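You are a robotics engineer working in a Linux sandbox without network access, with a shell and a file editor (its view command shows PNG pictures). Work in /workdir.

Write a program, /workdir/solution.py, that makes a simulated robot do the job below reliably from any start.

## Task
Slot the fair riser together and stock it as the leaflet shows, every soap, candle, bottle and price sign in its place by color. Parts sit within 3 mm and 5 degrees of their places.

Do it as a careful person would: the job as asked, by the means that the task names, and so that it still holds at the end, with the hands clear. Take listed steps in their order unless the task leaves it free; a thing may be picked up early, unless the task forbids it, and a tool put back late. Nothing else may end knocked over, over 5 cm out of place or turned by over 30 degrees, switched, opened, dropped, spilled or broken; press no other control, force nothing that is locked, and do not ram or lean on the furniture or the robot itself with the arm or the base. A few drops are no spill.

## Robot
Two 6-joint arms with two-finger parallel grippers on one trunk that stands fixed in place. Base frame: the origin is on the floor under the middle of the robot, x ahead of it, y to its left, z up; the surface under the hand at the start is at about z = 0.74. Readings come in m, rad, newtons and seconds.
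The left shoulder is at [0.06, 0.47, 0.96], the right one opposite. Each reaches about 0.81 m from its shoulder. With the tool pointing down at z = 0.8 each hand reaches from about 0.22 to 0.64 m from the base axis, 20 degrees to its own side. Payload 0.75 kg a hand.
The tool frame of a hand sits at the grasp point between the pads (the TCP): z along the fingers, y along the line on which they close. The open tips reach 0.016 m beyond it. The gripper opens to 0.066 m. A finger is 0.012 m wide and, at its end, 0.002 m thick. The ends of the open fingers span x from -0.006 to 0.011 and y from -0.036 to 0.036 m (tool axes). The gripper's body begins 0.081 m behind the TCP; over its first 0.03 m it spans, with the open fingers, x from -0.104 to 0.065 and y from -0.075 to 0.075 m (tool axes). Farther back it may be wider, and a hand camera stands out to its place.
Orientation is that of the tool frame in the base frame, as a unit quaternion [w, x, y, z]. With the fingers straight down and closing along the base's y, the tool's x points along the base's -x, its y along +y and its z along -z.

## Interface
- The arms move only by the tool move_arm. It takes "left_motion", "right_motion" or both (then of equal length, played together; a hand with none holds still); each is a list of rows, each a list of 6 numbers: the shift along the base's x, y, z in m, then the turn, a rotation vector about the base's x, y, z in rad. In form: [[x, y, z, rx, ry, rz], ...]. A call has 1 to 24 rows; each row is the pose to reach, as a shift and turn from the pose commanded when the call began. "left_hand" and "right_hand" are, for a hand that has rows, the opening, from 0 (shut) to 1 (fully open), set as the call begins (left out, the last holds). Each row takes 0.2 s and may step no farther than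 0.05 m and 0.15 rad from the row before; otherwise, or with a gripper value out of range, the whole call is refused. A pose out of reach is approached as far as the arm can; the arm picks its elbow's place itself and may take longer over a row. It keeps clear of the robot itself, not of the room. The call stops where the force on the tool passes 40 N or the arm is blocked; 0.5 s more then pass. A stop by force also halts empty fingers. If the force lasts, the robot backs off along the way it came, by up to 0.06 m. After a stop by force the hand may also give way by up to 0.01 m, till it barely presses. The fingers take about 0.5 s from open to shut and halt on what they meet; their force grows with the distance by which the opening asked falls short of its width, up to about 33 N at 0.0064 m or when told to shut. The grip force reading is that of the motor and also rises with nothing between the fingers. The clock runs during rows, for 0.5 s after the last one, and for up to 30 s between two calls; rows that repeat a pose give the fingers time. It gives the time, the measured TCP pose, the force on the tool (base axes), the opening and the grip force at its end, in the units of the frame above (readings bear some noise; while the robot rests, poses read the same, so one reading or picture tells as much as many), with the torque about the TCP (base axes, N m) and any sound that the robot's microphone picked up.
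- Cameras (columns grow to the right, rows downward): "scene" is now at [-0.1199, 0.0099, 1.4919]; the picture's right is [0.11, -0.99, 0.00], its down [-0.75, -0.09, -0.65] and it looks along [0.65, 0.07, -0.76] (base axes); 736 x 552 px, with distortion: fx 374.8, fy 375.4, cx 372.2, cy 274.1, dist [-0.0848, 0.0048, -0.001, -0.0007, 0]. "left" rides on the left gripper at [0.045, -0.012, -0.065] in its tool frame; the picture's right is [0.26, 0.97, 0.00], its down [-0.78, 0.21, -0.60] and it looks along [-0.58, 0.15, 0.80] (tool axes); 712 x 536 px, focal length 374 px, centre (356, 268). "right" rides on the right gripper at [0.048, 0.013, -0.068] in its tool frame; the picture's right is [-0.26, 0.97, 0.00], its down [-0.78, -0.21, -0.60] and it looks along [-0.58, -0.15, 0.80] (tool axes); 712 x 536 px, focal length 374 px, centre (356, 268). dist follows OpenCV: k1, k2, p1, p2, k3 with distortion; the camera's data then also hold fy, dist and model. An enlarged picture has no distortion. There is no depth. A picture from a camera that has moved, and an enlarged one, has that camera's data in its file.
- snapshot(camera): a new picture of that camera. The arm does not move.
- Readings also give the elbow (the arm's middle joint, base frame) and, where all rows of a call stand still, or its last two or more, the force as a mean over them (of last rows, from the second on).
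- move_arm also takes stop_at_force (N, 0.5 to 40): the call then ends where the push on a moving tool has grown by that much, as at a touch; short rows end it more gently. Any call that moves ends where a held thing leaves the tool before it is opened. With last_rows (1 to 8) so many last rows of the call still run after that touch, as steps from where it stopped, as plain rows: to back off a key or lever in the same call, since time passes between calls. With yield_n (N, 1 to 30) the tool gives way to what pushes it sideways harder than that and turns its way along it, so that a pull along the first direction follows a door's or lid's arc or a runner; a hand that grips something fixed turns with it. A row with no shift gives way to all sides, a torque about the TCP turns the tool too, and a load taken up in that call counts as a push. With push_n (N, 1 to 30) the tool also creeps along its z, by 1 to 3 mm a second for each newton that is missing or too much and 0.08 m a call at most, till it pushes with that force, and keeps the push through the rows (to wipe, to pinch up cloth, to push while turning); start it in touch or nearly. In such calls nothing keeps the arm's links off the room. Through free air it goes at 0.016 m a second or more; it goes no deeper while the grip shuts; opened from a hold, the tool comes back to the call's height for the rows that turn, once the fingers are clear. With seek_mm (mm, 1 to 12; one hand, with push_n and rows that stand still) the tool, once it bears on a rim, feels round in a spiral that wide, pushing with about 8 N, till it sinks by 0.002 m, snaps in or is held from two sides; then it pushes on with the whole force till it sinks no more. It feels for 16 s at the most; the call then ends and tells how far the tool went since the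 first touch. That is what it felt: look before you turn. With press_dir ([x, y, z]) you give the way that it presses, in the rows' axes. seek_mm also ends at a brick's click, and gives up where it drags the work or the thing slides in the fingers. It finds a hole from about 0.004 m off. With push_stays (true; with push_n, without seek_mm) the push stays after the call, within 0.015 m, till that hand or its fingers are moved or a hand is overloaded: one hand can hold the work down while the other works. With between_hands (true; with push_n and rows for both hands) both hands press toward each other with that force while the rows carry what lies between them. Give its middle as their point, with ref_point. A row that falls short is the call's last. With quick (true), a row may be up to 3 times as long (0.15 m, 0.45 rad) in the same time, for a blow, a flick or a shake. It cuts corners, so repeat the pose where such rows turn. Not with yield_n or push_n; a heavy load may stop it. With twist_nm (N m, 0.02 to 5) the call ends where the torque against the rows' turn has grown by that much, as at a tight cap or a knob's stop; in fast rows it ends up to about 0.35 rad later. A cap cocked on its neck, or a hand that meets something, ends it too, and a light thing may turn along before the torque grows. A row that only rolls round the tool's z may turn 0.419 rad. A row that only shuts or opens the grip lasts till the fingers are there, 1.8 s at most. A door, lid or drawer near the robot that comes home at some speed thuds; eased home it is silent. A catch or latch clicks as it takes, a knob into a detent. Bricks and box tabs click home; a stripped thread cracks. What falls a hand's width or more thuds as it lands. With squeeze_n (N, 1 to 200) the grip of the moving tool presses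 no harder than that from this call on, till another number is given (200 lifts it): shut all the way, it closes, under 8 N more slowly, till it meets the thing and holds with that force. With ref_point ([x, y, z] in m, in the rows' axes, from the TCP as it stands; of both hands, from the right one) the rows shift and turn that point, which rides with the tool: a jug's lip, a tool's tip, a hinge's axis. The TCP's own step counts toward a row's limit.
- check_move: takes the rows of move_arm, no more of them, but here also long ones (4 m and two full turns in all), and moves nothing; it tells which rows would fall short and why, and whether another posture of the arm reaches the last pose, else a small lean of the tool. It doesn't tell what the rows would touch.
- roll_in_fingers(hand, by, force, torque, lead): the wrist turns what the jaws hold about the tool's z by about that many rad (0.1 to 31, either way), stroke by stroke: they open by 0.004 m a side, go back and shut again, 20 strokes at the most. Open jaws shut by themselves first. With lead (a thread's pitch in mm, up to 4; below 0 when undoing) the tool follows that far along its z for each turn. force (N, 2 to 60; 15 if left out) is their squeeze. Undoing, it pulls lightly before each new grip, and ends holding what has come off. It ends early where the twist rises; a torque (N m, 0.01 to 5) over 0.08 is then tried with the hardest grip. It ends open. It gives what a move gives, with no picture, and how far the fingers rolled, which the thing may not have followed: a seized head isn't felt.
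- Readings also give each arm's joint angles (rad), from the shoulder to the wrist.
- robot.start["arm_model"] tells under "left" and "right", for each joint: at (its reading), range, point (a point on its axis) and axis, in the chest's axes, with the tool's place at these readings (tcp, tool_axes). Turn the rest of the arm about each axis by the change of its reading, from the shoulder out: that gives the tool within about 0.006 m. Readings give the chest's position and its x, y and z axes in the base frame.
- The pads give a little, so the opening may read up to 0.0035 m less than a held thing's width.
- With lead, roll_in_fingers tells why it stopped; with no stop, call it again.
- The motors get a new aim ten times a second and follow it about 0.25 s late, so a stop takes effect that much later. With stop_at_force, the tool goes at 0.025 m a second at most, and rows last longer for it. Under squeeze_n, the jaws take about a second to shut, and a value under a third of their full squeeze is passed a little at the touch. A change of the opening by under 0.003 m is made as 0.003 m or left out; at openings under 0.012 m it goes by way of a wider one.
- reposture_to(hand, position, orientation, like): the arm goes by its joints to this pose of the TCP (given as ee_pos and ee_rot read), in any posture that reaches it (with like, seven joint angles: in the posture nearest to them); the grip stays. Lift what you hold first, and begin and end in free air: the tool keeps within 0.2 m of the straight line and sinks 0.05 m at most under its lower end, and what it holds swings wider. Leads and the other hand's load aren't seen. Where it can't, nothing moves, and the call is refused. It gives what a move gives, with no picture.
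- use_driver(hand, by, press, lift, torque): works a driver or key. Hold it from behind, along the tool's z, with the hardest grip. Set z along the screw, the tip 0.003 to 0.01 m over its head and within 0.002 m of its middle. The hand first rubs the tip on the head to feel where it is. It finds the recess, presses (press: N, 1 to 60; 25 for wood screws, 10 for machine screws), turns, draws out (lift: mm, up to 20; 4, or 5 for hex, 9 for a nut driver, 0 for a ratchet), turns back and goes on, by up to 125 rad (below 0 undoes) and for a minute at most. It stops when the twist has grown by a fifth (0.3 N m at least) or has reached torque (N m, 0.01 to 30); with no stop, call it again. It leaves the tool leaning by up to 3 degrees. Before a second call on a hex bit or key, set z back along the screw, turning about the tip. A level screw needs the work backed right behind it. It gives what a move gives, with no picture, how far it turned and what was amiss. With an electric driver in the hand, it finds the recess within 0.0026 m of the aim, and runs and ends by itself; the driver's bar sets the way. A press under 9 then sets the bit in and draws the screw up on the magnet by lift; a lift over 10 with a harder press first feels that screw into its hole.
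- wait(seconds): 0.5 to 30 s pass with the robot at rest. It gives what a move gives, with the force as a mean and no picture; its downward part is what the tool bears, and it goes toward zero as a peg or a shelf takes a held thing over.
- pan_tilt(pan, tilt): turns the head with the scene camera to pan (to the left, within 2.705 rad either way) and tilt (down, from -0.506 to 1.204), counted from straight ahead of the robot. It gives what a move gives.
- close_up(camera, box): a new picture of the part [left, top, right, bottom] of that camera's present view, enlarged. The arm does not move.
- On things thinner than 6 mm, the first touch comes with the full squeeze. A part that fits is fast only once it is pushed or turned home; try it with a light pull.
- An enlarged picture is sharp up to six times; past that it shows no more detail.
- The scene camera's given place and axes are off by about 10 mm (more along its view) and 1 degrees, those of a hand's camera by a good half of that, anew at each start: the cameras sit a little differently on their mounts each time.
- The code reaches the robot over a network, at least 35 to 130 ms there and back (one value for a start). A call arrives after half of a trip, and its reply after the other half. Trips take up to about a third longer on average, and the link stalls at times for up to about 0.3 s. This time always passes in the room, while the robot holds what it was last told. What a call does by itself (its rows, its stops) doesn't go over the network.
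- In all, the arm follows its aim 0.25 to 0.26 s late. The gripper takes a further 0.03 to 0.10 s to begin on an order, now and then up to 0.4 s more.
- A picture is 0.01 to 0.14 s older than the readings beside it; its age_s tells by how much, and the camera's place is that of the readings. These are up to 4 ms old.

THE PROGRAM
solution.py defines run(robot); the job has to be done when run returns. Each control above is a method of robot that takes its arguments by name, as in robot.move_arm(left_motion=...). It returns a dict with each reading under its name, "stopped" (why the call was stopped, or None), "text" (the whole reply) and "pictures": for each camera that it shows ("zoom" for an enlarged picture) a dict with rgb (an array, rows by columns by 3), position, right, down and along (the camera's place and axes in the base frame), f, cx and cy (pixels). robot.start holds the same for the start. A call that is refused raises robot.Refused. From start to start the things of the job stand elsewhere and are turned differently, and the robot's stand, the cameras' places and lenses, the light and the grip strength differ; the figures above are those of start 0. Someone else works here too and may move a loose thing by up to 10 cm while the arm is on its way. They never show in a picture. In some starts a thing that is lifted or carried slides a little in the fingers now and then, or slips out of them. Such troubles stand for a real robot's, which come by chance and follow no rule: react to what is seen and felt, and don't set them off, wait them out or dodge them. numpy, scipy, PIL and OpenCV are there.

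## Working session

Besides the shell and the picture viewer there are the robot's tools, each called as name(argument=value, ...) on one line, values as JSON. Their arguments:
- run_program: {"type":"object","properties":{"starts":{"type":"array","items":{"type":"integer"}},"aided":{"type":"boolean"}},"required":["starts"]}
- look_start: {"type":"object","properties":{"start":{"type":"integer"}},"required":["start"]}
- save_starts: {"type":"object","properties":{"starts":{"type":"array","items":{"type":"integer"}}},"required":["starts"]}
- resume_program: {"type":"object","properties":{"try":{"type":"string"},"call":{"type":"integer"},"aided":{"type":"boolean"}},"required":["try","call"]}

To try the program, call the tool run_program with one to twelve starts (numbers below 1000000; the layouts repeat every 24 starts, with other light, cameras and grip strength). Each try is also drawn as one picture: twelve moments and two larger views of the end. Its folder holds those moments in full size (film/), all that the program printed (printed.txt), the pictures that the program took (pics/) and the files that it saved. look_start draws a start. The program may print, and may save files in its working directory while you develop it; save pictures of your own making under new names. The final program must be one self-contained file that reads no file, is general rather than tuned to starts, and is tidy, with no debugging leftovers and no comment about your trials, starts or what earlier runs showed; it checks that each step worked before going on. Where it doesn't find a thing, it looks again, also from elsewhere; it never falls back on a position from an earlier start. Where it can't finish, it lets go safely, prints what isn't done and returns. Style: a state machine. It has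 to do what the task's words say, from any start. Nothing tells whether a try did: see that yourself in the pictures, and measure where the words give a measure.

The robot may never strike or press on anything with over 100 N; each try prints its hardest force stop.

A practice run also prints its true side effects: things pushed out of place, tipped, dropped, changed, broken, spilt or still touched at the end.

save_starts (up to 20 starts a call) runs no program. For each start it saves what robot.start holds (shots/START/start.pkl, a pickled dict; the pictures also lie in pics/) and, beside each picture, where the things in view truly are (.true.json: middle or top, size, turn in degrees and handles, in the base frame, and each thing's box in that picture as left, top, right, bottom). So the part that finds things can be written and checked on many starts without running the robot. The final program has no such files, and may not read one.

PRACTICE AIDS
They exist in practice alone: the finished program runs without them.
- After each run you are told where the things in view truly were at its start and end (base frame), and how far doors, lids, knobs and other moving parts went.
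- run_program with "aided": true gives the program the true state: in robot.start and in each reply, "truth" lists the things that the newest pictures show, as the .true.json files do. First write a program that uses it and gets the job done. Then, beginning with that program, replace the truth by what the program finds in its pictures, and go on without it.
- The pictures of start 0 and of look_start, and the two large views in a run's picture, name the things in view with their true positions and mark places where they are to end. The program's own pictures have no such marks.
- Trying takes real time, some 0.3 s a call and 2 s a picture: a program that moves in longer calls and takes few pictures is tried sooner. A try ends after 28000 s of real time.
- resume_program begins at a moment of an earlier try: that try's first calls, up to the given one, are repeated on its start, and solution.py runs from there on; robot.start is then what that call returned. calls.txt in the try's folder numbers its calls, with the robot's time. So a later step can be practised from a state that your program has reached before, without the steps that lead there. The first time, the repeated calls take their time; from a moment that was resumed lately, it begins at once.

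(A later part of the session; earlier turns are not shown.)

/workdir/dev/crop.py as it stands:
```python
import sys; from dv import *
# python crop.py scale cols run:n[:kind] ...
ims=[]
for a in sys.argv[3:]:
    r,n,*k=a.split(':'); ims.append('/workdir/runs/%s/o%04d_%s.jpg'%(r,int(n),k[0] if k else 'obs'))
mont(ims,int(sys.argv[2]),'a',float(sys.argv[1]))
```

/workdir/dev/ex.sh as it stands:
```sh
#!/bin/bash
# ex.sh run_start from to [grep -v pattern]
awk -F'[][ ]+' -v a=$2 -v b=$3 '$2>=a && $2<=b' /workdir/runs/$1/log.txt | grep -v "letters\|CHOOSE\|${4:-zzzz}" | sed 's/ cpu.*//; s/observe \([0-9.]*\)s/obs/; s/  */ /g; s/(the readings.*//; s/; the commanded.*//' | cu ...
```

run_program(starts=[47,43,63,65,68,69,26,27,29,35,37,38])

```text
start 47: the program ran to its end; ended at 1302 s after 782 calls; force stops 0; side effects: none; picture: runs/035_start47/film.png
truly, at the start (base frame, m): riser base middle [0.45, 0.146, 0.756], turned -90.0 degrees; stepped side middle [0.418, -0.114, 0.861], turned 0.0 degrees; stepped side middle [0.418, -0.151, 0.861], turned 0.0 degrees; front rail middle [0.415, -0.044, 0.762], turned 0.0 degrees; header sign middle [0.415, -0.078, 0.777], turned 0.0 degrees; soap shelf middle [0.415, 0.444, 0.755], turned 0.0 degrees; pink guest soap middle [0.257, 0.094, 0.77], turned -173.0 degrees; green guest soap middle [0.249, 0.251, 0.77], turned 103.0 degrees; purple guest soap middle [0.269, 0.171, 0.77], turned 130.0 degrees; pink price sign middle [0.299, -0.209, 0.771], turned -90.0 degrees; candle shelf middle [0.369, 0.602, 0.754], turned 24.0 degrees; yellow travel candle middle [0.437, -0.267, 0.766], turned -90.0 degrees; red travel candle middle [0.543, -0.251, 0.766], turned 64.0 degrees; teal travel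 candle middle [0.353, -0.309, 0.762], turned 61.0 degrees; yellow price sign middle [0.263, -0.209, 0.771], turned -90.0 degrees; bottle shelf middle [0.415, 0.356, 0.755], turned 0.0 degrees
truly, at the end (base frame, m): riser base middle [0.45, 0.146, 0.756], turned -90.0 degrees; stepped side middle [0.451, 0.01, 0.865], turned 0.0 degrees; stepped side middle [0.451, 0.282, 0.865], turned 0.0 degrees; front rail middle [0.34, 0.145, 0.776], turned -90.0 degrees; header sign middle [0.562, 0.145, 0.964], turned -90.0 degrees; soap shelf middle [0.388, 0.145, 0.801], turned -90.0 degrees; pink guest soap middle [0.389, 0.239, 0.823], turned -90.0 degrees; green guest soap middle [0.389, 0.176, 0.823], turned 90.0 degrees; purple guest soap middle [0.389, 0.114, 0.823], turned 90.0 degrees; pink price sign middle [0.388, 0.05, 0.819], turned 90.0 degrees; candle shelf middle [0.452, 0.146, 0.837], turned -90.0 degrees; yellow travel candle middle [0.452, 0.24, 0.855], turned 37.0 degrees; red travel candle middle [0.452, 0.179, 0.855], turned 131.0 degrees; teal travel candle middle [0.453, 0.116, 0.855], turned -170.0 degrees; yellow price sign middle [0.451, 0.051, 0.855], turned 90.0 degrees; bottle shelf middle [0.516, 0.146, 0.873], turned -90.0 degrees
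seated 20

start 43: the program ran to its end; ended at 1404 s after 816 calls; force stops 0; side effects: none; picture: runs/035_start43/film.png
truly, at the start (base frame, m): riser base middle [0.45, 0.146, 0.756], turned -90.0 degrees; stepped side middle [0.418, -0.114, 0.861], turned 0.0 degrees; stepped side middle [0.418, -0.151, 0.861], turned 0.0 degrees; front rail middle [0.415, -0.044, 0.762], turned 0.0 degrees; header sign middle [0.415, -0.078, 0.777], turned 0.0 degrees; soap shelf middle [0.415, 0.444, 0.755], turned 0.0 degrees; pink guest soap middle [0.278, 0.086, 0.77], turned 36.0 degrees; green guest soap middle [0.275, 0.231, 0.77], turned -90.0 degrees; purple guest soap middle [0.26, 0.165, 0.77], turned 100.0 degrees; pink price sign middle [0.299, -0.209, 0.771], turned -90.0 degrees; candle shelf middle [0.373, 0.57, 0.755], turned -15.0 degrees; yellow travel candle middle [0.424, -0.347, 0.757], turned 21.0 degrees; red travel candle middle [0.596, -0.343, 0.757], turned 175.0 degrees; teal travel candle middle [0.332, -0.28, 0.766], turned -96.0 degrees; yellow price sign middle [0.263, -0.209, 0.771], turned -90.0 degrees; bottle shelf middle [0.415, 0.356, 0.755], turned 0.0 degrees
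truly, at the end (base frame, m): riser base middle [0.448, 0.146, 0.756], turned -90.0 degrees; stepped side middle [0.448, 0.282, 0.865], turned 0.0 degrees; stepped side middle [0.45, 0.01, 0.865], turned 1.0 degrees; front rail middle [0.339, 0.145, 0.776], turned -90.0 degrees; header sign middle [0.56, 0.147, 0.964], turned -90.0 degrees; soap shelf middle [0.387, 0.146, 0.801], turned -89.0 degrees; pink guest soap middle [0.387, 0.24, 0.823], turned 90.0 degrees; green guest soap middle [0.387, 0.177, 0.823], turned -90.0 degrees; purple guest soap middle [0.388, 0.114, 0.823], turned 90.0 degrees; pink price sign middle [0.388, 0.051, 0.819], turned 91.0 degrees; candle shelf middle [0.451, 0.146, 0.837], turned -90.0 degrees; yellow travel candle middle [0.451, 0.24, 0.855], turned -95.0 degrees; red travel candle middle [0.45, 0.178, 0.855], turned -125.0 degrees; teal travel candle middle [0.451, 0.115, 0.855], turned 131.0 degrees; yellow price sign middle [0.452, 0.051, 0.855], turned 90.0 degrees; bottle shelf middle [0.515, 0.146, 0.873], turned -89.0 degrees
311 grasp: the left arm stopped: stopped in row 5 (left hand): the held thing left the tool; the commanded pose is now the measured one
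328 grasp: the left arm can't reach
seated 20

start 63: the program ran to its end; ended at 1375 s after 820 calls; force stops 0; side effects: none; picture: runs/035_start63/film.png
truly, at the start (base frame, m): riser base middle [0.499, 0.146, 0.756], turned -90.0 degrees; stepped side middle [0.468, -0.114, 0.861], turned 0.0 degrees; stepped side middle [0.468, -0.151, 0.861], turned 0.0 degrees; front rail middle [0.465, -0.044, 0.762], turned 0.0 degrees; header sign middle [0.465, -0.078, 0.777], turned 0.0 degrees; soap shelf middle [0.465, 0.444, 0.755], turned 0.0 degrees; pink guest soap middle [0.325, 0.061, 0.77], turned -90.0 degrees; green guest soap middle [0.314, 0.282, 0.77], turned -19.0 degrees; purple guest soap middle [0.304, 0.191, 0.77], turned 166.0 degrees; pink price sign middle [0.349, -0.209, 0.771], turned -90.0 degrees; candle shelf middle [0.465, 0.532, 0.755], turned 0.0 degrees; yellow travel candle middle [0.477, -0.305, 0.763], turned -133.0 degrees; red travel candle middle [0.557, -0.282, 0.766], turned -7.0 degrees; teal travel candle middle [0.401, -0.308, 0.762], turned -84.0 degrees; yellow price sign middle [0.313, -0.209, 0.771], turned -90.0 degrees; bottle shelf middle [0.465, 0.356, 0.755], turned 0.0 degrees
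truly, at the end (base frame, m): riser base middle [0.499, 0.146, 0.756], turned -90.0 degrees; stepped side middle [0.5, 0.281, 0.865], turned 0.0 degrees; stepped side middle [0.5, 0.01, 0.865], turned 0.0 degrees; front rail middle [0.389, 0.146, 0.776], turned 90.0 degrees; header sign middle [0.611, 0.146, 0.964], turned -90.0 degrees; soap shelf middle [0.436, 0.145, 0.801], turned -90.0 degrees; pink guest soap middle [0.437, 0.239, 0.823], turned -90.0 degrees; green guest soap middle [0.437, 0.176, 0.823], turned -90.0 degrees; purple guest soap middle [0.436, 0.114, 0.823], turned 90.0 degrees; pink price sign middle [0.436, 0.05, 0.819], turned 89.0 degrees; candle shelf middle [0.501, 0.145, 0.837], turned -90.0 degrees; yellow travel candle middle [0.501, 0.24, 0.855], turned -16.0 degrees; red travel candle middle [0.501, 0.176, 0.855], turned -158.0 degrees; teal travel candle middle [0.501, 0.115, 0.855], turned 43.0 degrees; yellow price sign middle [0.501, 0.05, 0.855], turned -90.0 degrees; bottle shelf middle [0.564, 0.145, 0.873], turned -90.0 degrees
seated 20

start 65: the program ran to its end; ended at 3151 s after 1556 calls; force stops 1, the hardest at 40 N; side effects: none; picture: runs/035_start65/film.png
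truly, at the start (base frame, m): riser base middle [0.449, 0.046, 0.756], turned -90.0 degrees; stepped side middle [0.418, -0.214, 0.861], turned 0.0 degrees; stepped side middle [0.418, -0.251, 0.861], turned 0.0 degrees; front rail middle [0.415, -0.144, 0.762], turned 0.0 degrees; header sign middle [0.415, -0.178, 0.777], turned 0.0 degrees; soap shelf middle [0.415, 0.344, 0.755], turned 0.0 degrees; pink guest soap middle [0.246, -0.016, 0.77], turned -55.0 degrees; green guest soap middle [0.224, 0.125, 0.765], turned -179.0 degrees; purple guest soap middle [0.275, 0.046, 0.77], turned -90.0 degrees; pink price sign middle [0.299, -0.309, 0.771], turned -90.0 degrees; candle shelf middle [0.405, 0.517, 0.746], turned -179.0 degrees; yellow travel candle middle [0.437, -0.367, 0.766], turned -90.0 degrees; red travel candle middle [0.545, -0.383, 0.766], turned -50.0 degrees; teal travel candle middle [0.358, -0.414, 0.761], turned 76.0 degrees; yellow price sign middle [0.263, -0.309, 0.771], turned -90.0 degrees; bottle shelf middle [0.415, 0.256, 0.755], turned 0.0 degrees
truly, at the end (base frame, m): riser base middle [0.447, 0.047, 0.756], turned -91.0 degrees; stepped side middle [0.451, 0.182, 0.865], turned -1.0 degrees; stepped side middle [0.444, -0.09, 0.865], turned -1.0 degrees; front rail middle [0.337, 0.049, 0.776], turned 88.0 degrees; header sign middle [0.558, 0.044, 0.964], turned -91.0 degrees; soap shelf middle [0.385, 0.047, 0.801], turned -91.0 degrees; pink guest soap middle [0.388, 0.142, 0.823], turned -91.0 degrees; green guest soap middle [0.387, 0.078, 0.823], turned -91.0 degrees; purple guest soap middle [0.385, 0.017, 0.823], turned -91.0 degrees; pink price sign middle [0.383, -0.049, 0.819], turned 88.0 degrees; candle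 shelf middle [0.449, 0.046, 0.837], turned -91.0 degrees; yellow travel candle middle [0.452, 0.142, 0.855], turned 23.0 degrees; red travel candle middle [0.451, 0.078, 0.855], turned 35.0 degrees; teal travel candle middle [0.449, 0.016, 0.855], turned -164.0 degrees; yellow price sign middle [0.447, -0.049, 0.855], turned 89.0 degrees; bottle shelf middle [0.513, 0.045, 0.873], turned -91.0 degrees
531 plan: no way to take the pink soap
775 release: the pink sign has not stayed in its place
954 withdraw: the pink sign does not go in
1147 withdraw: the pink sign does not go in
1312 withdraw: the pink sign does not go in
1498 withdraw: the pink sign does not go in
seated 20

start 68: the program ran to its end; ended at 1330 s after 775 calls; force stops 0; side effects: none; picture: runs/035_start68/film.png
truly, at the start (base frame, m): riser base middle [0.5, 0.196, 0.756], turned -90.0 degrees; stepped side middle [0.468, -0.064, 0.861], turned 0.0 degrees; stepped side middle [0.468, -0.101, 0.861], turned 0.0 degrees; front rail middle [0.465, 0.006, 0.762], turned 0.0 degrees; header sign middle [0.465, -0.028, 0.777], turned 0.0 degrees; soap shelf middle [0.465, 0.494, 0.755], turned 0.0 degrees; pink guest soap middle [0.303, 0.126, 0.77], turned 41.0 degrees; green guest soap middle [0.325, 0.281, 0.77], turned -90.0 degrees; purple guest soap middle [0.308, 0.213, 0.77], turned -97.0 degrees; pink price sign middle [0.349, -0.159, 0.771], turned -90.0 degrees; candle shelf middle [0.425, 0.654, 0.753], turned -158.0 degrees; yellow travel candle middle [0.509, -0.298, 0.757], turned -134.0 degrees; red travel candle middle [0.625, -0.298, 0.757], turned -54.0 degrees; teal travel candle middle [0.431, -0.283, 0.757], turned 90.0 degrees; yellow price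 sign middle [0.313, -0.159, 0.771], turned -90.0 degrees; bottle shelf middle [0.465, 0.406, 0.755], turned 0.0 degrees
truly, at the end (base frame, m): riser base middle [0.5, 0.196, 0.756], turned -90.0 degrees; stepped side middle [0.501, 0.331, 0.865], turned 0.0 degrees; stepped side middle [0.5, 0.059, 0.865], turned 0.0 degrees; front rail middle [0.389, 0.195, 0.776], turned -90.0 degrees; header sign middle [0.611, 0.195, 0.964], turned -90.0 degrees; soap shelf middle [0.438, 0.195, 0.801], turned -90.0 degrees; pink guest soap middle [0.438, 0.289, 0.823], turned -90.0 degrees; green guest soap middle [0.439, 0.227, 0.823], turned -91.0 degrees; purple guest soap middle [0.437, 0.164, 0.823], turned 92.0 degrees; pink price sign middle [0.437, 0.1, 0.819], turned -90.0 degrees; candle shelf middle [0.501, 0.195, 0.837], turned -90.0 degrees; yellow travel candle middle [0.503, 0.289, 0.855], turned -93.0 degrees; red travel candle middle [0.502, 0.227, 0.855], turned 42.0 degrees; teal travel candle middle [0.502, 0.163, 0.855], turned -145.0 degrees; yellow price sign middle [0.501, 0.098, 0.855], turned 89.0 degrees; bottle shelf middle [0.566, 0.195, 0.873], turned -90.0 degrees
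seated 20

start 69: the program ran to its end; ended at 3061 s after 1590 calls; force stops 0; side effects: none; picture: runs/035_start69/film.png
truly, at the start (base frame, m): riser base middle [0.45, 0.096, 0.756], turned -90.0 degrees; stepped side middle [0.418, -0.164, 0.861], turned 0.0 degrees; stepped side middle [0.418, -0.201, 0.861], turned 0.0 degrees; front rail middle [0.415, -0.094, 0.762], turned 0.0 degrees; header sign middle [0.415, -0.128, 0.777], turned 0.0 degrees; soap shelf middle [0.415, 0.394, 0.755], turned 0.0 degrees; pink guest soap middle [0.269, 0.028, 0.77], turned 131.0 degrees; green guest soap middle [0.248, 0.178, 0.77], turned -129.0 degrees; purple guest soap middle [0.252, 0.115, 0.77], turned -38.0 degrees; pink price sign middle [0.299, -0.259, 0.771], turned -90.0 degrees; candle shelf middle [0.415, 0.482, 0.755], turned 0.0 degrees; yellow travel candle middle [0.47, -0.394, 0.757], turned -22.0 degrees; red travel candle middle [0.575, -0.401, 0.757], turned 106.0 degrees; teal travel candle middle [0.359, -0.317, 0.766], turned -90.0 degrees; yellow price sign middle [0.263, -0.259, 0.771], turned -90.0 degrees; bottle shelf middle [0.415, 0.306, 0.755], turned 0.0 degrees
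truly, at the end (base frame, m): riser base middle [0.455, 0.092, 0.756], turned -90.0 degrees; stepped side middle [0.455, 0.227, 0.865], turned 0.0 degrees; stepped side middle [0.456, -0.045, 0.865], turned 0.0 degrees; front rail middle [0.344, 0.091, 0.776], turned 90.0 degrees; header sign middle [0.566, 0.091, 0.964], turned -90.0 degrees; soap shelf middle [0.392, 0.091, 0.801], turned -90.0 degrees; pink guest soap middle [0.393, 0.185, 0.823], turned -90.0 degrees; green guest soap middle [0.393, 0.123, 0.823], turned -90.0 degrees; purple guest soap middle [0.393, 0.06, 0.823], turned -90.0 degrees; pink price sign middle [0.393, -0.004, 0.819], turned 90.0 degrees; candle shelf middle [0.457, 0.092, 0.837], turned -90.0 degrees; yellow travel candle middle [0.458, 0.186, 0.855], turned 60.0 degrees; red travel candle middle [0.457, 0.125, 0.855], turned -162.0 degrees; teal travel candle middle [0.457, 0.062, 0.855], turned 161.0 degrees; yellow price sign middle [0.457, -0.003, 0.855], turned 90.0 degrees; bottle shelf middle [0.521, 0.091, 0.873], turned -90.0 degrees
730 release: the blue sign has not stayed in its place
798 feel: the blue sign is not seen in the hand
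856 withdraw: the blue sign is not seen in the hand
866 align: the blue sign is not seen in the hand
884 insert: the blue sign is not seen in the hand
900 align: the blue sign is not seen in the hand
913 insert: the blue sign is not seen in the hand
935 insert: the blue sign is not seen in the hand
957 insert: the blue sign is not seen in the hand
1003 insert: the blue sign is not seen in the hand
1025 insert: the blue sign is not seen in the hand
1189 withdraw: the blue sign does not go in
1333 withdraw: the blue sign does not go in
1495 withdraw: the blue sign does not go in
1590 Not done: blue sign
seated 19

start 26: the program ran to its end; ended at 1320 s after 759 calls; force stops 0; side effects: none; picture: runs/035_start26/film.png
truly, at the start (base frame, m): riser base middle [0.513, 0.189, 0.756], turned -90.0 degrees; stepped side middle [0.48, -0.071, 0.861], turned 0.0 degrees; stepped side middle [0.48, -0.108, 0.861], turned 0.0 degrees; front rail middle [0.478, -0.001, 0.762], turned 0.0 degrees; header sign middle [0.478, -0.035, 0.777], turned 0.0 degrees; soap shelf middle [0.48, 0.487, 0.755], turned 0.0 degrees; pink guest soap middle [0.342, 0.09, 0.77], turned -3.0 degrees; green guest soap middle [0.339, 0.274, 0.77], turned -90.0 degrees; purple guest soap middle [0.339, 0.189, 0.77], turned -90.0 degrees; pink price sign middle [0.361, -0.166, 0.771], turned -90.0 degrees; candle shelf middle [0.47, 0.664, 0.751], turned -174.0 degrees; yellow travel candle middle [0.499, -0.224, 0.766], turned -90.0 degrees; red travel candle middle [0.569, -0.271, 0.762], turned -13.0 degrees; teal travel candle middle [0.413, -0.259, 0.764], turned -113.0 degrees; yellow price sign middle [0.325, -0.166, 0.771], turned -90.0 degrees; bottle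 shelf middle [0.479, 0.399, 0.755], turned 0.0 degrees
truly, at the end (base frame, m): riser base middle [0.513, 0.189, 0.756], turned -90.0 degrees; stepped side middle [0.513, 0.052, 0.865], turned 0.0 degrees; stepped side middle [0.515, 0.324, 0.865], turned 0.0 degrees; front rail middle [0.403, 0.189, 0.776], turned -90.0 degrees; header sign middle [0.625, 0.188, 0.964], turned -90.0 degrees; soap shelf middle [0.451, 0.188, 0.801], turned -90.0 degrees; pink guest soap middle [0.453, 0.282, 0.823], turned 89.0 degrees; green guest soap middle [0.452, 0.219, 0.823], turned 90.0 degrees; purple guest soap middle [0.451, 0.157, 0.823], turned -90.0 degrees; pink price sign middle [0.451, 0.093, 0.819], turned -90.0 degrees; candle shelf middle [0.515, 0.188, 0.837], turned -90.0 degrees; yellow travel candle middle [0.517, 0.282, 0.855], turned -32.0 degrees; red travel candle middle [0.515, 0.219, 0.855], turned 128.0 degrees; teal travel candle middle [0.515, 0.158, 0.855], turned 17.0 degrees; yellow price sign middle [0.515, 0.093, 0.855], turned 90.0 degrees; bottle shelf middle [0.579, 0.188, 0.873], turned -90.0 degrees
seated 20

start 27: the program ran to its end; ended at 1356 s after 794 calls; force stops 0; side effects: none; picture: runs/035_start27/film.png
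truly, at the start (base frame, m): riser base middle [0.5, 0.196, 0.756], turned -90.0 degrees; stepped side middle [0.468, -0.064, 0.861], turned 0.0 degrees; stepped side middle [0.468, -0.101, 0.861], turned 0.0 degrees; front rail middle [0.465, 0.006, 0.762], turned 0.0 degrees; header sign middle [0.465, -0.028, 0.777], turned 0.0 degrees; soap shelf middle [0.465, 0.494, 0.755], turned 0.0 degrees; pink guest soap middle [0.325, 0.111, 0.77], turned -90.0 degrees; green guest soap middle [0.311, 0.305, 0.77], turned 44.0 degrees; purple guest soap middle [0.305, 0.245, 0.77], turned 92.0 degrees; pink price sign middle [0.349, -0.159, 0.771], turned -90.0 degrees; candle shelf middle [0.465, 0.582, 0.755], turned 0.0 degrees; yellow travel candle middle [0.487, -0.217, 0.766], turned -90.0 degrees; red travel candle middle [0.549, -0.289, 0.757], turned -88.0 degrees; teal travel candle middle [0.408, -0.261, 0.762], turned 137.0 degrees; yellow price sign middle [0.313, -0.159, 0.771], turned -90.0 degrees; bottle shelf middle [0.465, 0.406, 0.755], turned 0.0 degrees
truly, at the end (base frame, m): riser base middle [0.5, 0.196, 0.756], turned -90.0 degrees; stepped side middle [0.5, 0.06, 0.865], turned 0.0 degrees; stepped side middle [0.501, 0.332, 0.865], turned 0.0 degrees; front rail middle [0.389, 0.196, 0.776], turned -90.0 degrees; header sign middle [0.611, 0.195, 0.964], turned -90.0 degrees; soap shelf middle [0.438, 0.196, 0.801], turned -90.0 degrees; pink guest soap middle [0.439, 0.29, 0.823], turned -90.0 degrees; green guest soap middle [0.439, 0.227, 0.823], turned -90.0 degrees; purple guest soap middle [0.439, 0.164, 0.823], turned -90.0 degrees; pink price sign middle [0.438, 0.1, 0.819], turned -90.0 degrees; candle shelf middle [0.501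, 0.196, 0.837], turned -90.0 degrees; yellow travel candle middle [0.502, 0.29, 0.855], turned 29.0 degrees; red travel candle middle [0.502, 0.227, 0.855], turned 64.0 degrees; teal travel candle middle [0.5, 0.166, 0.855], turned -92.0 degrees; yellow price sign middle [0.501, 0.101, 0.855], turned -90.0 degrees; bottle shelf middle [0.565, 0.196, 0.873], turned -90.0 degrees
297 set_down: the right arm stopped: stopped in row 6 (right hand): the held thing left the tool; the commanded pose is now the measured one
360 grasp: the white bottle has slipped: the fingers are 24 mm apart
458 approach: the yellow candle is not where it was
seated 20

start 29: the program ran to its end; ended at 1540 s after 867 calls; force stops 0; side effects: none; picture: runs/035_start29/film.png
truly, at the start (base frame, m): riser base middle [0.45, 0.146, 0.756], turned -90.0 degrees; stepped side middle [0.418, -0.114, 0.861], turned 0.0 degrees; stepped side middle [0.418, -0.151, 0.861], turned 0.0 degrees; front rail middle [0.415, -0.044, 0.762], turned 0.0 degrees; header sign middle [0.415, -0.078, 0.777], turned 0.0 degrees; soap shelf middle [0.395, 0.437, 0.755], turned 0.0 degrees; pink guest soap middle [0.275, 0.061, 0.77], turned -90.0 degrees; green guest soap middle [0.266, 0.222, 0.77], turned 16.0 degrees; purple guest soap middle [0.278, 0.129, 0.77], turned -124.0 degrees; pink price sign middle [0.299, -0.209, 0.771], turned -90.0 degrees; candle shelf middle [0.437, 0.61, 0.753], turned 29.0 degrees; yellow travel candle middle [0.431, -0.307, 0.763], turned 99.0 degrees; red travel candle middle [0.516, -0.291, 0.766], turned 55.0 degrees; teal travel candle middle [0.334, -0.344, 0.757], turned 134.0 degrees; yellow price sign middle [0.263, -0.209,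 0.771], turned -90.0 degrees; bottle shelf middle [0.415, 0.356, 0.755], turned 0.0 degrees
truly, at the end (base frame, m): riser base middle [0.45, 0.146, 0.756], turned -90.0 degrees; stepped side middle [0.451, 0.281, 0.865], turned 0.0 degrees; stepped side middle [0.451, 0.01, 0.865], turned 0.0 degrees; front rail middle [0.34, 0.145, 0.776], turned -90.0 degrees; header sign middle [0.562, 0.146, 0.964], turned -90.0 degrees; soap shelf middle [0.388, 0.145, 0.801], turned -90.0 degrees; pink guest soap middle [0.389, 0.239, 0.823], turned -91.0 degrees; green guest soap middle [0.389, 0.176, 0.823], turned 90.0 degrees; purple guest soap middle [0.389, 0.113, 0.823], turned -90.0 degrees; pink price sign middle [0.388, 0.05, 0.819], turned 90.0 degrees; candle shelf middle [0.452, 0.145, 0.837], turned -90.0 degrees; yellow travel candle middle [0.453, 0.24, 0.855], turned 100.0 degrees; red travel candle middle [0.452, 0.178, 0.855], turned 134.0 degrees; teal travel candle middle [0.452, 0.114, 0.855], turned -24.0 degrees; yellow price sign middle [0.452, 0.05, 0.855], turned 90.0 degrees; bottle shelf middle [0.515, 0.146, 0.873], turned -90.0 degrees
seated 20

start 35: the program ran to its end; ended at 1319 s after 771 calls; force stops 0; side effects: none; picture: runs/035_start35/film.png
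truly, at the start (base frame, m): riser base middle [0.456, 0.18, 0.756], turned -90.0 degrees; stepped side middle [0.423, -0.08, 0.861], turned 0.0 degrees; stepped side middle [0.422, -0.117, 0.861], turned 0.0 degrees; front rail middle [0.42, -0.01, 0.762], turned 0.0 degrees; header sign middle [0.42, -0.044, 0.777], turned 0.0 degrees; soap shelf middle [0.424, 0.478, 0.755], turned 0.0 degrees; pink guest soap middle [0.261, 0.13, 0.77], turned -164.0 degrees; green guest soap middle [0.259, 0.302, 0.77], turned -177.0 degrees; purple guest soap middle [0.282, 0.182, 0.77], turned -90.0 degrees; pink price sign middle [0.303, -0.174, 0.771], turned -90.0 degrees; candle shelf middle [0.432, 0.589, 0.755], turned 14.0 degrees; yellow travel candle middle [0.44, -0.233, 0.766], turned -90.0 degrees; red travel candle middle [0.555, -0.258, 0.766], turned 24.0 degrees; teal travel candle middle [0.301, -0.347, 0.757], turned 31.0 degrees; yellow price sign middle [0.267, -0.173, 0.771], turned -90.0 degrees; bottle shelf middle [0.424, 0.39, 0.755], turned 0.0 degrees
truly, at the end (base frame, m): riser base middle [0.456, 0.18, 0.756], turned -90.0 degrees; stepped side middle [0.456, 0.044, 0.865], turned 0.0 degrees; stepped side middle [0.459, 0.316, 0.865], turned 0.0 degrees; front rail middle [0.346, 0.181, 0.776], turned -91.0 degrees; header sign middle [0.568, 0.179, 0.964], turned -91.0 degrees; soap shelf middle [0.395, 0.18, 0.801], turned -91.0 degrees; pink guest soap middle [0.396, 0.274, 0.823], turned 89.0 degrees; green guest soap middle [0.396, 0.211, 0.823], turned -91.0 degrees; purple guest soap middle [0.394, 0.148, 0.823], turned -91.0 degrees; pink price sign middle [0.394, 0.085, 0.819], turned 89.0 degrees; candle shelf middle [0.458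, 0.18, 0.837], turned -91.0 degrees; yellow travel candle middle [0.46, 0.274, 0.855], turned -128.0 degrees; red travel candle middle [0.458, 0.211, 0.855], turned -120.0 degrees; teal travel candle middle [0.457, 0.15, 0.855], turned -156.0 degrees; yellow price sign middle [0.457, 0.085, 0.855], turned 89.0 degrees; bottle shelf middle [0.523, 0.179, 0.873], turned -90.0 degrees
seated 20

start 37: the program ran to its end; ended at 1230 s after 586 calls; force stops 0; side effects: none; picture: runs/035_start37/film.png
truly, at the start (base frame, m): riser base middle [0.507, 0.2, 0.756], turned -91.0 degrees; stepped side middle [0.469, -0.059, 0.861], turned -1.0 degrees; stepped side middle [0.468, -0.096, 0.861], turned -1.0 degrees; front rail middle [0.468, 0.011, 0.762], turned -1.0 degrees; header sign middle [0.467, -0.023, 0.777], turned -1.0 degrees; soap shelf middle [0.48, 0.499, 0.755], turned -1.0 degrees; pink guest soap middle [0.322, 0.143, 0.77], turned 158.0 degrees; green guest soap middle [0.321, 0.268, 0.77], turned 165.0 degrees; purple guest soap middle [0.332, 0.205, 0.77], turned -91.0 degrees; pink price sign middle [0.348, -0.151, 0.771], turned -91.0 degrees; candle shelf middle [0.462, 0.652, 0.754], turned 153.0 degrees; yellow travel candle middle [0.509, -0.28, 0.757], turned 87.0 degrees; red travel candle middle [0.584, -0.294, 0.757], turned 172.0 degrees; teal travel candle middle [0.381, -0.285, 0.757], turned -87.0 degrees; yellow price sign middle [0.312, -0.15, 0.771], turned -91.0 degrees; bottle shelf middle [0.478, 0.411, 0.755], turned -1.0 degrees
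truly, at the end (base frame, m): riser base middle [0.507, 0.2, 0.756], turned -91.0 degrees; stepped side middle [0.51, 0.336, 0.865], turned -1.0 degrees; stepped side middle [0.502, 0.065, 0.875], turned -1.0 degrees; front rail middle [0.468, 0.011, 0.762], turned -1.0 degrees; header sign middle [0.617, 0.198, 0.969], turned 88.0 degrees; soap shelf middle [0.443, 0.202, 0.806], turned -92.0 degrees; pink guest soap middle [0.322, 0.143, 0.77], turned 158.0 degrees; green guest soap middle [0.321, 0.268, 0.77], turned 165.0 degrees; purple guest soap middle [0.332, 0.205, 0.77], turned -91.0 degrees; pink price sign middle [0.348, -0.151, 0.771], turned -91.0 degrees; candle shelf middle [0.507, 0.201, 0.842], turned -92.0 degrees; yellow travel candle middle [0.509, -0.28, 0.757], turned 87.0 degrees; red travel candle middle [0.584, -0.294, 0.757], turned 172.0 degrees; teal travel candle middle [0.381, -0.285, 0.757], turned -87.0 degrees; yellow price sign middle [0.312, -0.15, 0.771], turned -91.0 degrees; bottle shelf middle [0.571, 0.199, 0.878], turned -92.0 degrees
327 align: the header is not seen in the hand
330 inspect: the header is not seen in the hand
333 inspect: the header is not seen in the hand
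336 inspect: the header is not seen in the hand
341 inspect: the header is not seen in the hand
344 inspect: the header is not seen in the hand
351 approach: the header is not seen in the other hand
406 put_away: no room to put the header down
437 approach: the rail is not where it was
447 approach: the rail is not where it was
459 approach: the rail is not where it was
470 approach: the rail is not where it was
480 approach: the rail is not where it was
490 approach: the rail is not where it was
501 approach: the rail is not where it was
511 approach: the rail is not where it was
523 approach: the rail is not where it was
535 approach: the rail is not where it was
546 approach: the rail is not where it was
557 approach: the rail is not where it was
569 approach: the rail is not where it was
581 approach: the rail is not where it was
586 Not done: rail, blue bottle, white bottle, orange bottle, yellow candle, red candle, teal candle, pink soap, green soap, purple soap, blue sign, yellow sign, pink sign
seated 7

start 38: the program ran to its end; ended at 1352 s after 761 calls; force stops 0; side effects: none; picture: runs/035_start38/film.png
truly, at the start (base frame, m): riser base middle [0.443, 0.163, 0.756], turned -89.0 degrees; stepped side middle [0.417, -0.098, 0.861], turned 1.0 degrees; stepped side middle [0.417, -0.135, 0.861], turned 1.0 degrees; front rail middle [0.412, -0.028, 0.762], turned 1.0 degrees; header sign middle [0.413, -0.062, 0.777], turned 1.0 degrees; soap shelf middle [0.404, 0.46, 0.755], turned 1.0 degrees; pink guest soap middle [0.276, 0.044, 0.77], turned -78.0 degrees; green guest soap middle [0.268, 0.283, 0.77], turned 83.0 degrees; purple guest soap middle [0.268, 0.178, 0.77], turned -86.0 degrees; pink price sign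 middle [0.299, -0.195, 0.771], turned -89.0 degrees; candle shelf middle [0.402, 0.548, 0.755], turned 1.0 degrees; yellow travel candle middle [0.452, -0.288, 0.763], turned 166.0 degrees; red travel candle middle [0.584, -0.246, 0.766], turned 90.0 degrees; teal travel candle middle [0.356, -0.317, 0.757], turned -10.0 degrees; yellow price sign middle [0.263, -0.196, 0.771], turned -89.0 degrees; bottle shelf middle [0.405, 0.372, 0.755], turned 1.0 degrees
truly, at the end (base frame, m): riser base middle [0.444, 0.163, 0.756], turned -89.0 degrees; stepped side middle [0.442, 0.298, 0.865], turned 1.0 degrees; stepped side middle [0.447, 0.026, 0.865], turned 1.0 degrees; front rail middle [0.334, 0.16, 0.776], turned -89.0 degrees; header sign middle [0.555, 0.165, 0.964], turned -89.0 degrees; soap shelf middle [0.382, 0.161, 0.801], turned -89.0 degrees; pink guest soap middle [0.38, 0.255, 0.823], turned -89.0 degrees; green guest soap middle [0.382, 0.192, 0.823], turned -89.0 degrees; purple guest soap middle [0.382, 0.129, 0.823], turned -89.0 degrees; pink price sign middle [0.384, 0.066, 0.819], turned 91.0 degrees; candle shelf middle [0.446, 0.162, 0.837], turned -89.0 degrees; yellow travel candle middle [0.445, 0.256, 0.855], turned -26.0 degrees; red travel candle middle [0.446, 0.193, 0.855], turned -107.0 degrees; teal travel candle middle [0.447, 0.132, 0.855], turned -140.0 degrees; yellow price sign middle [0.448, 0.067, 0.855], turned 91.0 degrees; bottle shelf middle [0.51, 0.163, 0.873], turned -89.0 degrees
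seated 20
```

```bash
cd /workdir/dev; W=170 bash ex.sh 035_start37 60 125 | head -70
```

```text
[ 60 93] obs q0.70 n7 l:0.81/144 key 0.83/128 right side(0.1 1.0 -0.6 |-0.0 0.0 0.1) left(0.5 1.4 -0.8 |-0.1 0.0 0.0)
[ 60 93] GRASP right side left 
[ 61 96] move l 7 (0.8 0.2 -0.2 |-0.2 -0.2 0.0) F [-11.3, 10.6, 5.4] w 38.4
[ 63 99] move l 7 (-1.3 0.8 -5.5 |0.2 0.5 0.2) F [18.7, -14.1, -9.6] w 23.4
[ 63 99] ROUTE right side left 
[ 63 99] HAND_OVER right side left 
[ 65 107] move l 5 (-0.7 -0.2 -0.9 |0.1 -0.3 -0.4) F [-1.1, -0.3, 3.2] w 23.4
[ 65 107] APPROACH right side right at [30. 0. 25.] z [-0.5 0. 0.87] y [ 0. -1. 0.]
[ 67 113] move r 1 (-1.5 1.2 1.1 |-0.0 -0.3 0.7) F [1.2, 3.3, 4.0] w 66.0
[ 69 114] obs q0.75 n1 r:0.77/373 key 0.81/129 right side(0.5 -1.4 -0.7 |0.5 0.4 0.8) right(0.6 0.7 0.3 |-0.3 -0.3 -0.2)
[ 70 116] move r 4 (0.1 -0.4 0.5 |-0.1 -0.1 -0.2) F [-0.2, 0.7, 4.4] w 22.5
[ 71 118] move r 6 (-0.6 -0.6 -1.8 |-0.1 0.0 0.1) F [-8.5, -9.5, -1.4] w 22.5
[ 72 118] obs q0.76 n1 r:0.80/353 key 0.86/157 right side(0.8 -0.2 0.1 |0.1 0.4 0.1)
[ 72 118] GRASP right side right 
[ 73 120] move r 6 (0.2 -0.8 -0.7 |0.3 0.1 0.0) F [-8.4, -9.1, -0.4] w 22.5
[ 76 125] move l 9 (0.2 -0.9 0.4 |-0.2 0.3 -0.0) F [14.2, -7.4, -5.9] w 31.2
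[ 77 130] move l 1 (0.1 0.2 1.9 |-0.5 -0.2 0.3) F [8.2, -2.4, 6.6] w 31.2
[ 77 130] ROUTE right side right 
[ 77 130] HAND_OVER right side right 
[ 80 143] move r 5 (0.2 0.3 -0.1 |-0.1 -0.5 0.3) F [1.6, 1.7, 2.7] w 7.5
[ 80 143] APPROACH right side left at [45. 0. 80.] z [ 0.71 0. -0.71] y [ 0. -1. 0.]
[ 82 149] move l 3 (-1.1 -1.4 -1.1 |0.3 0.4 -0.2) F [-5.7, 3.4, 3.2] w 31.2
[ 84 151] obs q0.72 n1 l:0.82/310 key 0.87/204 right side(0.1 -1.7 1.0 |0.7 -0.0 -0.6) left(0.4 -0.6 -0.6 |-0.1 0.2 0.1) right(0.1 0.1 0.8 |0.1 -0.1 0.0)
[ 85 152] move l 3 (-1.6 -0.0 -0.0 |-0.1 0.4 -0.2) F [-9.7, 4.1, 4.5] w 22.2
[ 86 154] move l 5 (-0.1 0.4 -0.6 |0.2 0.2 -0.2) F [-9.0, 5.7, 3.1] w 22.2
[ 87 154] obs q0.68 n1 l:0.83/295 key 0.91/197 right side(-0.3 0.3 -0.5 |0.0 0.1 -0.1)
[ 87 154] GRASP right side left 
[ 88 156] move l 6 (-0.1 0.5 0.1 |0.4 -0.1 -0.0) F [-9.3, 5.9, 3.4] w 22.2
[ 91 161] move r 9 (-0.1 0.5 -0.9 |0.4 0.3 -0.2) F [11.1, 7.9, -6.5] w 15.6
[ 93 169] move r 3 (-1.8 1.0 -1.2 |0.0 0.6 -0.2) F [0.2, -0.4, -7.9] w 15.6
[ 93 169] ROUTE right side left 
[ 93 169] BRING right side left 
[ 95 177] move l 3 (-0.5 -0.1 -1.5 |0.2 0.3 -0.2) F [-0.3, 0.6, 2.9] w 7.5
[ 97 177] obs q0.77 n1 S:0.81/343 key 0.78/68 l:0.85/231 key 0.83/130 right side(1.3 -1.2 1.4 |-0.3 -0.3 0.1) left(0.6 -0.9 1.0 |-0.2 -0.2 -0.0)
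[ 97 177] to seat (-11.2 -0.4 36.1 |-0.1 -0.1 -0.2) misfit 11.19
[ 97 177] ALIGN right side left 
[ 98 181] move l 13 (-0.7 0.6 -1.6 |-0.0 0.1 0.2) F [-0.1, 0.8, 2.6] w 7.5
[ 98 181] settle 0.79
[ 99 184] move l 13 (0.5 -0.1 1.3 |-0.2 -0.4 -0.0) F [1.1, -2.5, 3.4] w 7.5
[ 99 184] settle 1.02
[ 101 184] obs q0.78 n1 S:0.80/334 key 0.79/69 l:0.85/233 key 0.84/132 right side(-0.2 0.2 -0.1 |0.0 0.1 -0.1)
[ 101 184] to seat (0.8 -0.0 15.0 |-0.1 -0.3 -0.1) misfit 0.83
[ 102 188] move l 13 (0.5 0.2 -0.1 |-0.0 0.1 0.3) F [0.5, -0.4, 3.3] w 7.5
[ 102 188] settle 0.48
[ 104 188] obs q0.79 n1 S:0.80/331 key 0.80/67 l:0.85/237 key 0.83/132 right side(0.1 -0.1 0.1 |0.0 0.0 -0.0)
[ 104 188] to seat (0.6 -0.2 14.0 |-0.0 0.0 0.3) misfit 0.61
[ 105 192] move l 13 (-0.3 -0.2 1.0 |0.2 0.1 -0.1) F [0.1, -1.6, 3.6] w 7.5
[ 105 192] settle 0.55
[ 106 195] move l 13 (-0.3 -0.7 -0.0 |-0.2 0.1 -0.2) F [2.2, -2.2, 3.2] w 7.5
[ 106 195] settle 1.06
[ 107 199] move l 13 (0.0 0.6 -0.4 |0.1 -0.0 0.1) F [-0.6, 0.2, 2.4] w 7.5
[ 107 199] settle 0.74
[ 108 202] move l 13 (0.5 -0.2 0.2 |-0.2 -0.2 0.1) F [1.0, 0.0, 3.9] w 7.5
[ 108 202] settle 0.75
[ 109 205] move l 13 (0.2 -0.2 -0.0 |-0.0 0.1 0.0) F [0.8, -1.5, 3.0] w 7.5
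[ 109 205] settle 0.28
[ 109 205] INSERT right side left 
[ 110 208] nudge -8.0 (1.0 -0.0 -5.7 |-0.0 -0.2 -0.0) F [0.0, 1.8, 5.9]
[ 111 210] nudge -8.0 (3.0 0.8 -5.3 |-0.2 -0.3 0.1) F [2.4, -3.2, 4.4]
[ 113 210] obs q0.76 n1 S:0.78/343 key 0.76/72 l:0.87/245 key 0.88/128 right side(-3.9 -0.2 3.1 |-0.0 2.9 0.1)
[ 113 210] to seat (0.4 0.4 6.0 |-0.3 2.4 0.2) misfit 0.72
[ 113 210] WITHDRAW right side left 
[ 114 212] move l 4 (-2.8 -0.7 -4.6 |0.5 0.3 -0.2) F [1.2, -0.3, -8.7] w 7.5
[ 116 212] obs q0.75 n1 S:0.79/334 key 0.75/68 l:0.86/229 key 0.83/128 right side(-0.2 0.2 -0.0 |-0.1 0.1 -0.2) left(0.0 0.3 -0.1 |0.1 -0.0 -0.1)
[ 116 212] to seat (-3.2 0.8 18.5 |0.1 2.8 -0.1) misfit 3.31
[ 116 212] ALIGN right side left 
[ 117 216] move l 13 (-0.5 -0.9 -0.7 |0.0 0.2 -0.3) F [1.2, -1.9, 1.7] w 7.5
[ 117 216] settle 1.09
[ 118 219] move l 13 (-0.5 0.3 -0.0 |0.3 -0.0 0.1) F [-0.6, 0.5, 3.6] w 7.5
[ 118 219] settle 0.80
```

```bash
cd /workdir/dev; W=170 bash ex.sh 035_start37 119 175 "move|settle" | head -48; python crop.py 0.55 1 035_start37:129 035_start37:134 2>&1 | tail -1; ls ../runs/035_start37/o01[2-4]*
```

```text
[ 120 219] obs q0.75 n1 S:0.79/342 key 0.75/71 l:0.86/220 key 0.86/127 right side(0.1 0.0 -0.2 |0.0 -0.0 0.1)
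[ 120 219] to seat (-0.3 0.7 13.8 |0.3 -0.1 0.2) misfit 0.91
[ 121 223] move l 13 (0.1 0.5 0.1 |0.0 -0.1 0.3) F [-1.9, 0.6, 3.4] w 7.5
[ 121 223] settle 0.73
[ 122 226] move l 13 (0.5 1.1 0.7 |0.3 -0.1 0.0) F [0.8, -0.5, 3.1] w 7.5
[ 122 226] settle 1.55
[ 123 230] move l 13 (-0.2 -0.2 0.2 |-0.0 -0.2 0.1) F [-1.4, 0.9, 1.0] w 7.5
[ 123 230] settle 0.42
[ 125 230] obs q0.77 n1 S:0.79/348 key 0.77/70 l:0.85/222 key 0.85/127 right side(-0.0 -0.1 -0.1 |0.0 -0.0 -0.0)
[ 125 230] to seat (0.1 -0.4 14.0 |0.0 -0.2 0.1) misfit 0.50
[ 126 233] move l 13 (0.1 -0.2 0.9 |-0.2 -0.1 0.3) F [1.7, -2.3, 3.4] w 7.5
[ 126 233] settle 0.97
[ 127 237] move l 13 (-0.1 -0.7 0.2 |0.1 0.0 -0.3) F [1.3, -2.6, 3.5] w 7.5
[ 127 237] settle 0.78
[ 128 240] move l 13 (0.0 0.4 0.3 |0.1 -0.1 -0.0) F [1.6, -1.6, 3.8] w 7.5
[ 128 240] settle 0.58
[ 128 240] INSERT right side left 
[ 129 242] nudge -8.1 (0.2 -0.6 -5.9 |0.1 -0.2 -0.1) F [0.2, -0.8, 4.5]
[ 130 244] nudge -8.1 (0.6 -0.6 -4.8 |-0.1 -0.2 -0.2) F [-3.7, 3.1, 8.2]
[ 132 244] obs q0.72 n1 S:0.79/336 key 0.72/71 l:0.83/232 key 0.81/129 right side(-4.5 0.8 3.2 |0.7 3.3 0.2)
[ 132 244] to seat (-3.3 0.1 6.7 |0.8 2.7 -0.1) misfit 3.38
[ 132 244] WITHDRAW right side left 
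[ 133 246] move l 4 (-0.8 0.6 -4.0 |0.3 0.3 -0.3) F [3.4, -3.5, -9.3] w 7.5
[ 135 246] obs q0.73 n1 S:0.79/343 key 0.72/71 l:0.86/225 key 0.82/131 right side(0.3 -0.0 0.2 |0.0 -0.0 0.1)
[ 135 246] to seat (-4.4 1.5 19.4 |1.2 3.0 -0.4) misfit 4.55
[ 135 246] ALIGN right side left 
[ 136 250] move l 13 (0.2 -0.4 0.2 |0.2 -0.0 -0.2) F [0.5, -1.5, 3.8] w 7.5
[ 136 250] settle 0.27
[ 137 254] move l 13 (-0.1 0.7 -1.1 |-0.1 0.1 0.4) F [-0.3, 0.5, 3.9] w 7.5
[ 137 254] settle 0.74
[ 139 254] obs q0.75 n1 S:0.81/341 key 0.75/71 l:0.82/217 key 0.82/128 right side(-0.3 -0.2 -0.3 |-0.1 0.1 -0.1)
[ 139 254] to seat (-0.0 -0.1 12.7 |-0.2 0.2 0.4) misfit 0.53
[ 140 258] move l 13 (0.8 0.0 0.9 |-0.2 -0.1 0.1) F [0.9, -1.9, 3.3] w 7.5
[ 140 258] settle 0.91
[ 141 261] move l 13 (-0.4 -0.1 0.2 |-0.2 -0.1 0.2) F [0.8, -1.9, 3.5] w 7.5
[ 141 261] settle 0.77
[ 142 264] move l 13 (-0.5 0.2 -0.4 |-0.1 -0.0 -0.1) F [2.4, -2.5, 2.5] w 7.5
[ 142 264] settle 0.42
[ 144 264] obs q0.74 n1 S:0.81/332 key 0.74/71 l:0.83/218 key 0.83/130 right side(-0.1 0.0 0.0 |-0.1 0.0 -0.0)
[ 144 264] to seat (0.0 0.0 13.6 |-0.2 -0.0 -0.1) misfit 0.24
[ 145 268] move l 13 (-0.3 -0.5 0.3 |0.0 -0.1 -0.0) F [1.0, -1.1, 3.4] w 7.5
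[ 145 268] settle 0.45
[ 145 268] INSERT right side left 
[ 146 270] nudge -8.1 (0.0 0.9 -7.3 |0.0 0.0 -0.1) F [2.3, -2.0, 3.4]
[ 147 273] nudge -8.1 (0.6 0.0 -6.6 |0.0 -0.1 0.1) F [-3.3, 4.3, 6.0]
[ 149 273] obs q0.74 n1 S:0.82/335 key 0.74/65 l:0.83/234 key 0.87/128 right side(-0.2 -0.1 0.1 |-0.0 -0.0 -0.0)
[ 149 273] to seat (0.9 0.1 0.4 |0.1 -0.1 -0.0) misfit 0.91
[ 149 273] RELEASE right side left 
FileNotFoundError: [Errno 2] No such file or directory: '/workdir/runs/035_start37/o0129_obs.jpg'
../runs/035_start37/o0120_obs.jpg
../runs/035_start37/o0125_obs.jpg
../runs/035_start37/o0132_obs.jpg
../runs/035_start37/o0135_obs.jpg
../runs/035_start37/o0139_obs.jpg
../runs/035_start37/o0144_obs.jpg
../runs/035_start37/o0149_obs.jpg
```

```bash
cd /workdir/dev; W=190 bash ex.sh 035_start37 149 330 "move|settle|APPROACH|GRASP|ROUTE|BRING|CHOOSE|PLAN|pick" | grep -v "move\|settle" | grep -v "APPROACH\|GRASP\|ROUTE\|BRING\|CHOOSE\|PLAN\|pick\|nudge\|ALIGN" | grep -A1 -B1 "RELEASE\|WITHDRAW\|REVIEW\|PRINT" | cut -c1-190 | head -50; cat ex.sh
```

```text
[ 149 273] to seat (0.9 0.1 0.4 |0.1 -0.1 -0.0) misfit 0.91
[ 149 273] RELEASE right side left 
[ 153 278] obs q0.73 n1 S:0.82/331 key 0.73/66 l:0.78/307 key 0.83/144 right side(1.4 0.3 0.2 |0.0 -0.2 -0.1)
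[ 153 278] to seat (1.0 -0.0 0.2 |0.0 -0.2 -0.0) misfit 1.03
[ 153 278] REVIEW right side left 
[ 158 285] obs q0.75 n1 S:0.88/1048 
--
[ 184 333] to seat (0.5 -0.5 0.5 |0.1 -0.2 0.0) misfit 0.55
[ 184 333] RELEASE soap shelf left 
[ 188 338] obs q0.76 n1 S:0.84/913 key 0.86/380 l:0.87/472 key 0.95/269 soap shelf(0.7 -0.4 0.2 |-0.0 0.2 0.0) right side(0.4 -0.1 0.1 |-0.2 0.0 0.1) left(0.4 0.4 0.4 |0.0 -0.1 -0.0)
[ 188 338] to seat (0.5 -0.4 0.2 |0.0 0.2 -0.1) misfit 0.64
[ 188 338] REVIEW soap shelf left 
[ 192 342] obs q0.75 n1 S:0.88/1063 
--
[ 220 394] to seat (0.5 -0.3 -0.0 |0.0 0.1 0.1) misfit 0.84
[ 220 394] RELEASE candle shelf left 
[ 224 399] obs q0.83 n1 S:0.85/1285 key 0.85/407 l:0.88/774 key 0.94/330 candle shelf(0.6 0.4 -0.2 |0.0 0.1 0.1) left side(-0.0 0.1 -0.0 |-0.5 -0.0 0.0) right side(0.1 0.2 -0.0 |-0.5 -0.0 -0
[ 224 399] to seat (0.6 -0.4 -0.2 |0.0 0.1 0.1) misfit 0.86
[ 224 399] REVIEW candle shelf left 
[ 228 403] obs q0.75 n1 S:0.87/1054 
--
[ 249 439] to seat (1.0 -0.3 0.7 |0.3 -0.2 0.1) misfit 1.17
[ 249 439] RELEASE bottle shelf left 
[ 253 443] obs q0.78 n1 S:0.84/1236 key 0.79/383 l:0.88/859 key 0.94/336 bottle shelf(0.8 0.4 -0.1 |-0.0 0.2 -0.0) left side(-0.1 0.4 -0.1 |-0.2 -0.0 -0.0) right side(0.0 0.3 0.0 |-0.4 0.0 -
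[ 253 443] to seat (0.8 -0.5 -0.0 |0.0 0.2 -0.1) misfit 0.96
[ 253 443] REVIEW bottle shelf left 
[ 257 448] obs q0.75 n1 S:0.86/1063 
--
[ 288 520] to seat (2.0 -0.6 42.2 |-0.1 -1.3 0.1) misfit 2.18
[ 288 520] WITHDRAW header left 
[ 291 522] obs q0.68 n1 S:0.81/569 key 0.85/128 l:0.69/314 key 0.79/44 header(-0.0 -0.5 1.0 |0.2 -0.2 -0.2) left side(0.2 -2.4 -0.0 |-0.0 0.0 0.0) right side(0.6 -2.5 0.1 |-0.1 0.1 0.1) left
--
[ 312 578] to seat (-1.8 -0.3 19.8 |-0.3 2.6 -0.1) misfit 1.99
[ 312 578] WITHDRAW header left 
[ 314 578] obs q0.81 n1 S:0.82/566 key 0.89/98 l:0.84/309 key 0.88/42 header(-0.1 -0.6 -3.4 |-1.4 0.1 0.1) left side(-0.4 -0.2 0.0 |0.1 -0.0 0.0) left(0.1 0.3 -3.5 |0.1 0.1 0.0)
--
[ 327 612] observe FAILED [0.47 0.47]
[ 327 612] PRINT align: the header is not seen in the hand
[ 327 612] RECOVER header left 
--
[ 329 612] observe FAILED [0.4 0.4 0.41 0.4 0.41 0.41 0.45 0.47 0.58 0.56 0.59 0.57 0.4 0.4 0.41 0.42 0.4 0.4 0.38 0.31 0.41 0.39 0.33 0.37 0.41 0.34 0.27 0.23 0.22 0.29 0.14 0.29 0.26 0.22]
[ 330 626] PRINT inspect: the header is not seen in the hand
[ 330 626] RECOVER header left 
#!/bin/bash
# ex.sh run_start from to [grep -v pattern]
awk -F'[][ ]+' -v a=$2 -v b=$3 '$2>=a && $2<=b' /workdir/runs/$1/log.txt | grep -v "letters\|CHOOSE\|${4:-zzzz}" | sed 's/ cpu.*//; s/observe \([0-9.]*\)s/obs/; s/  */ /g; s/(the readings.*//; s/; the commanded.*//' | cut -c1-${W:-170}
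```

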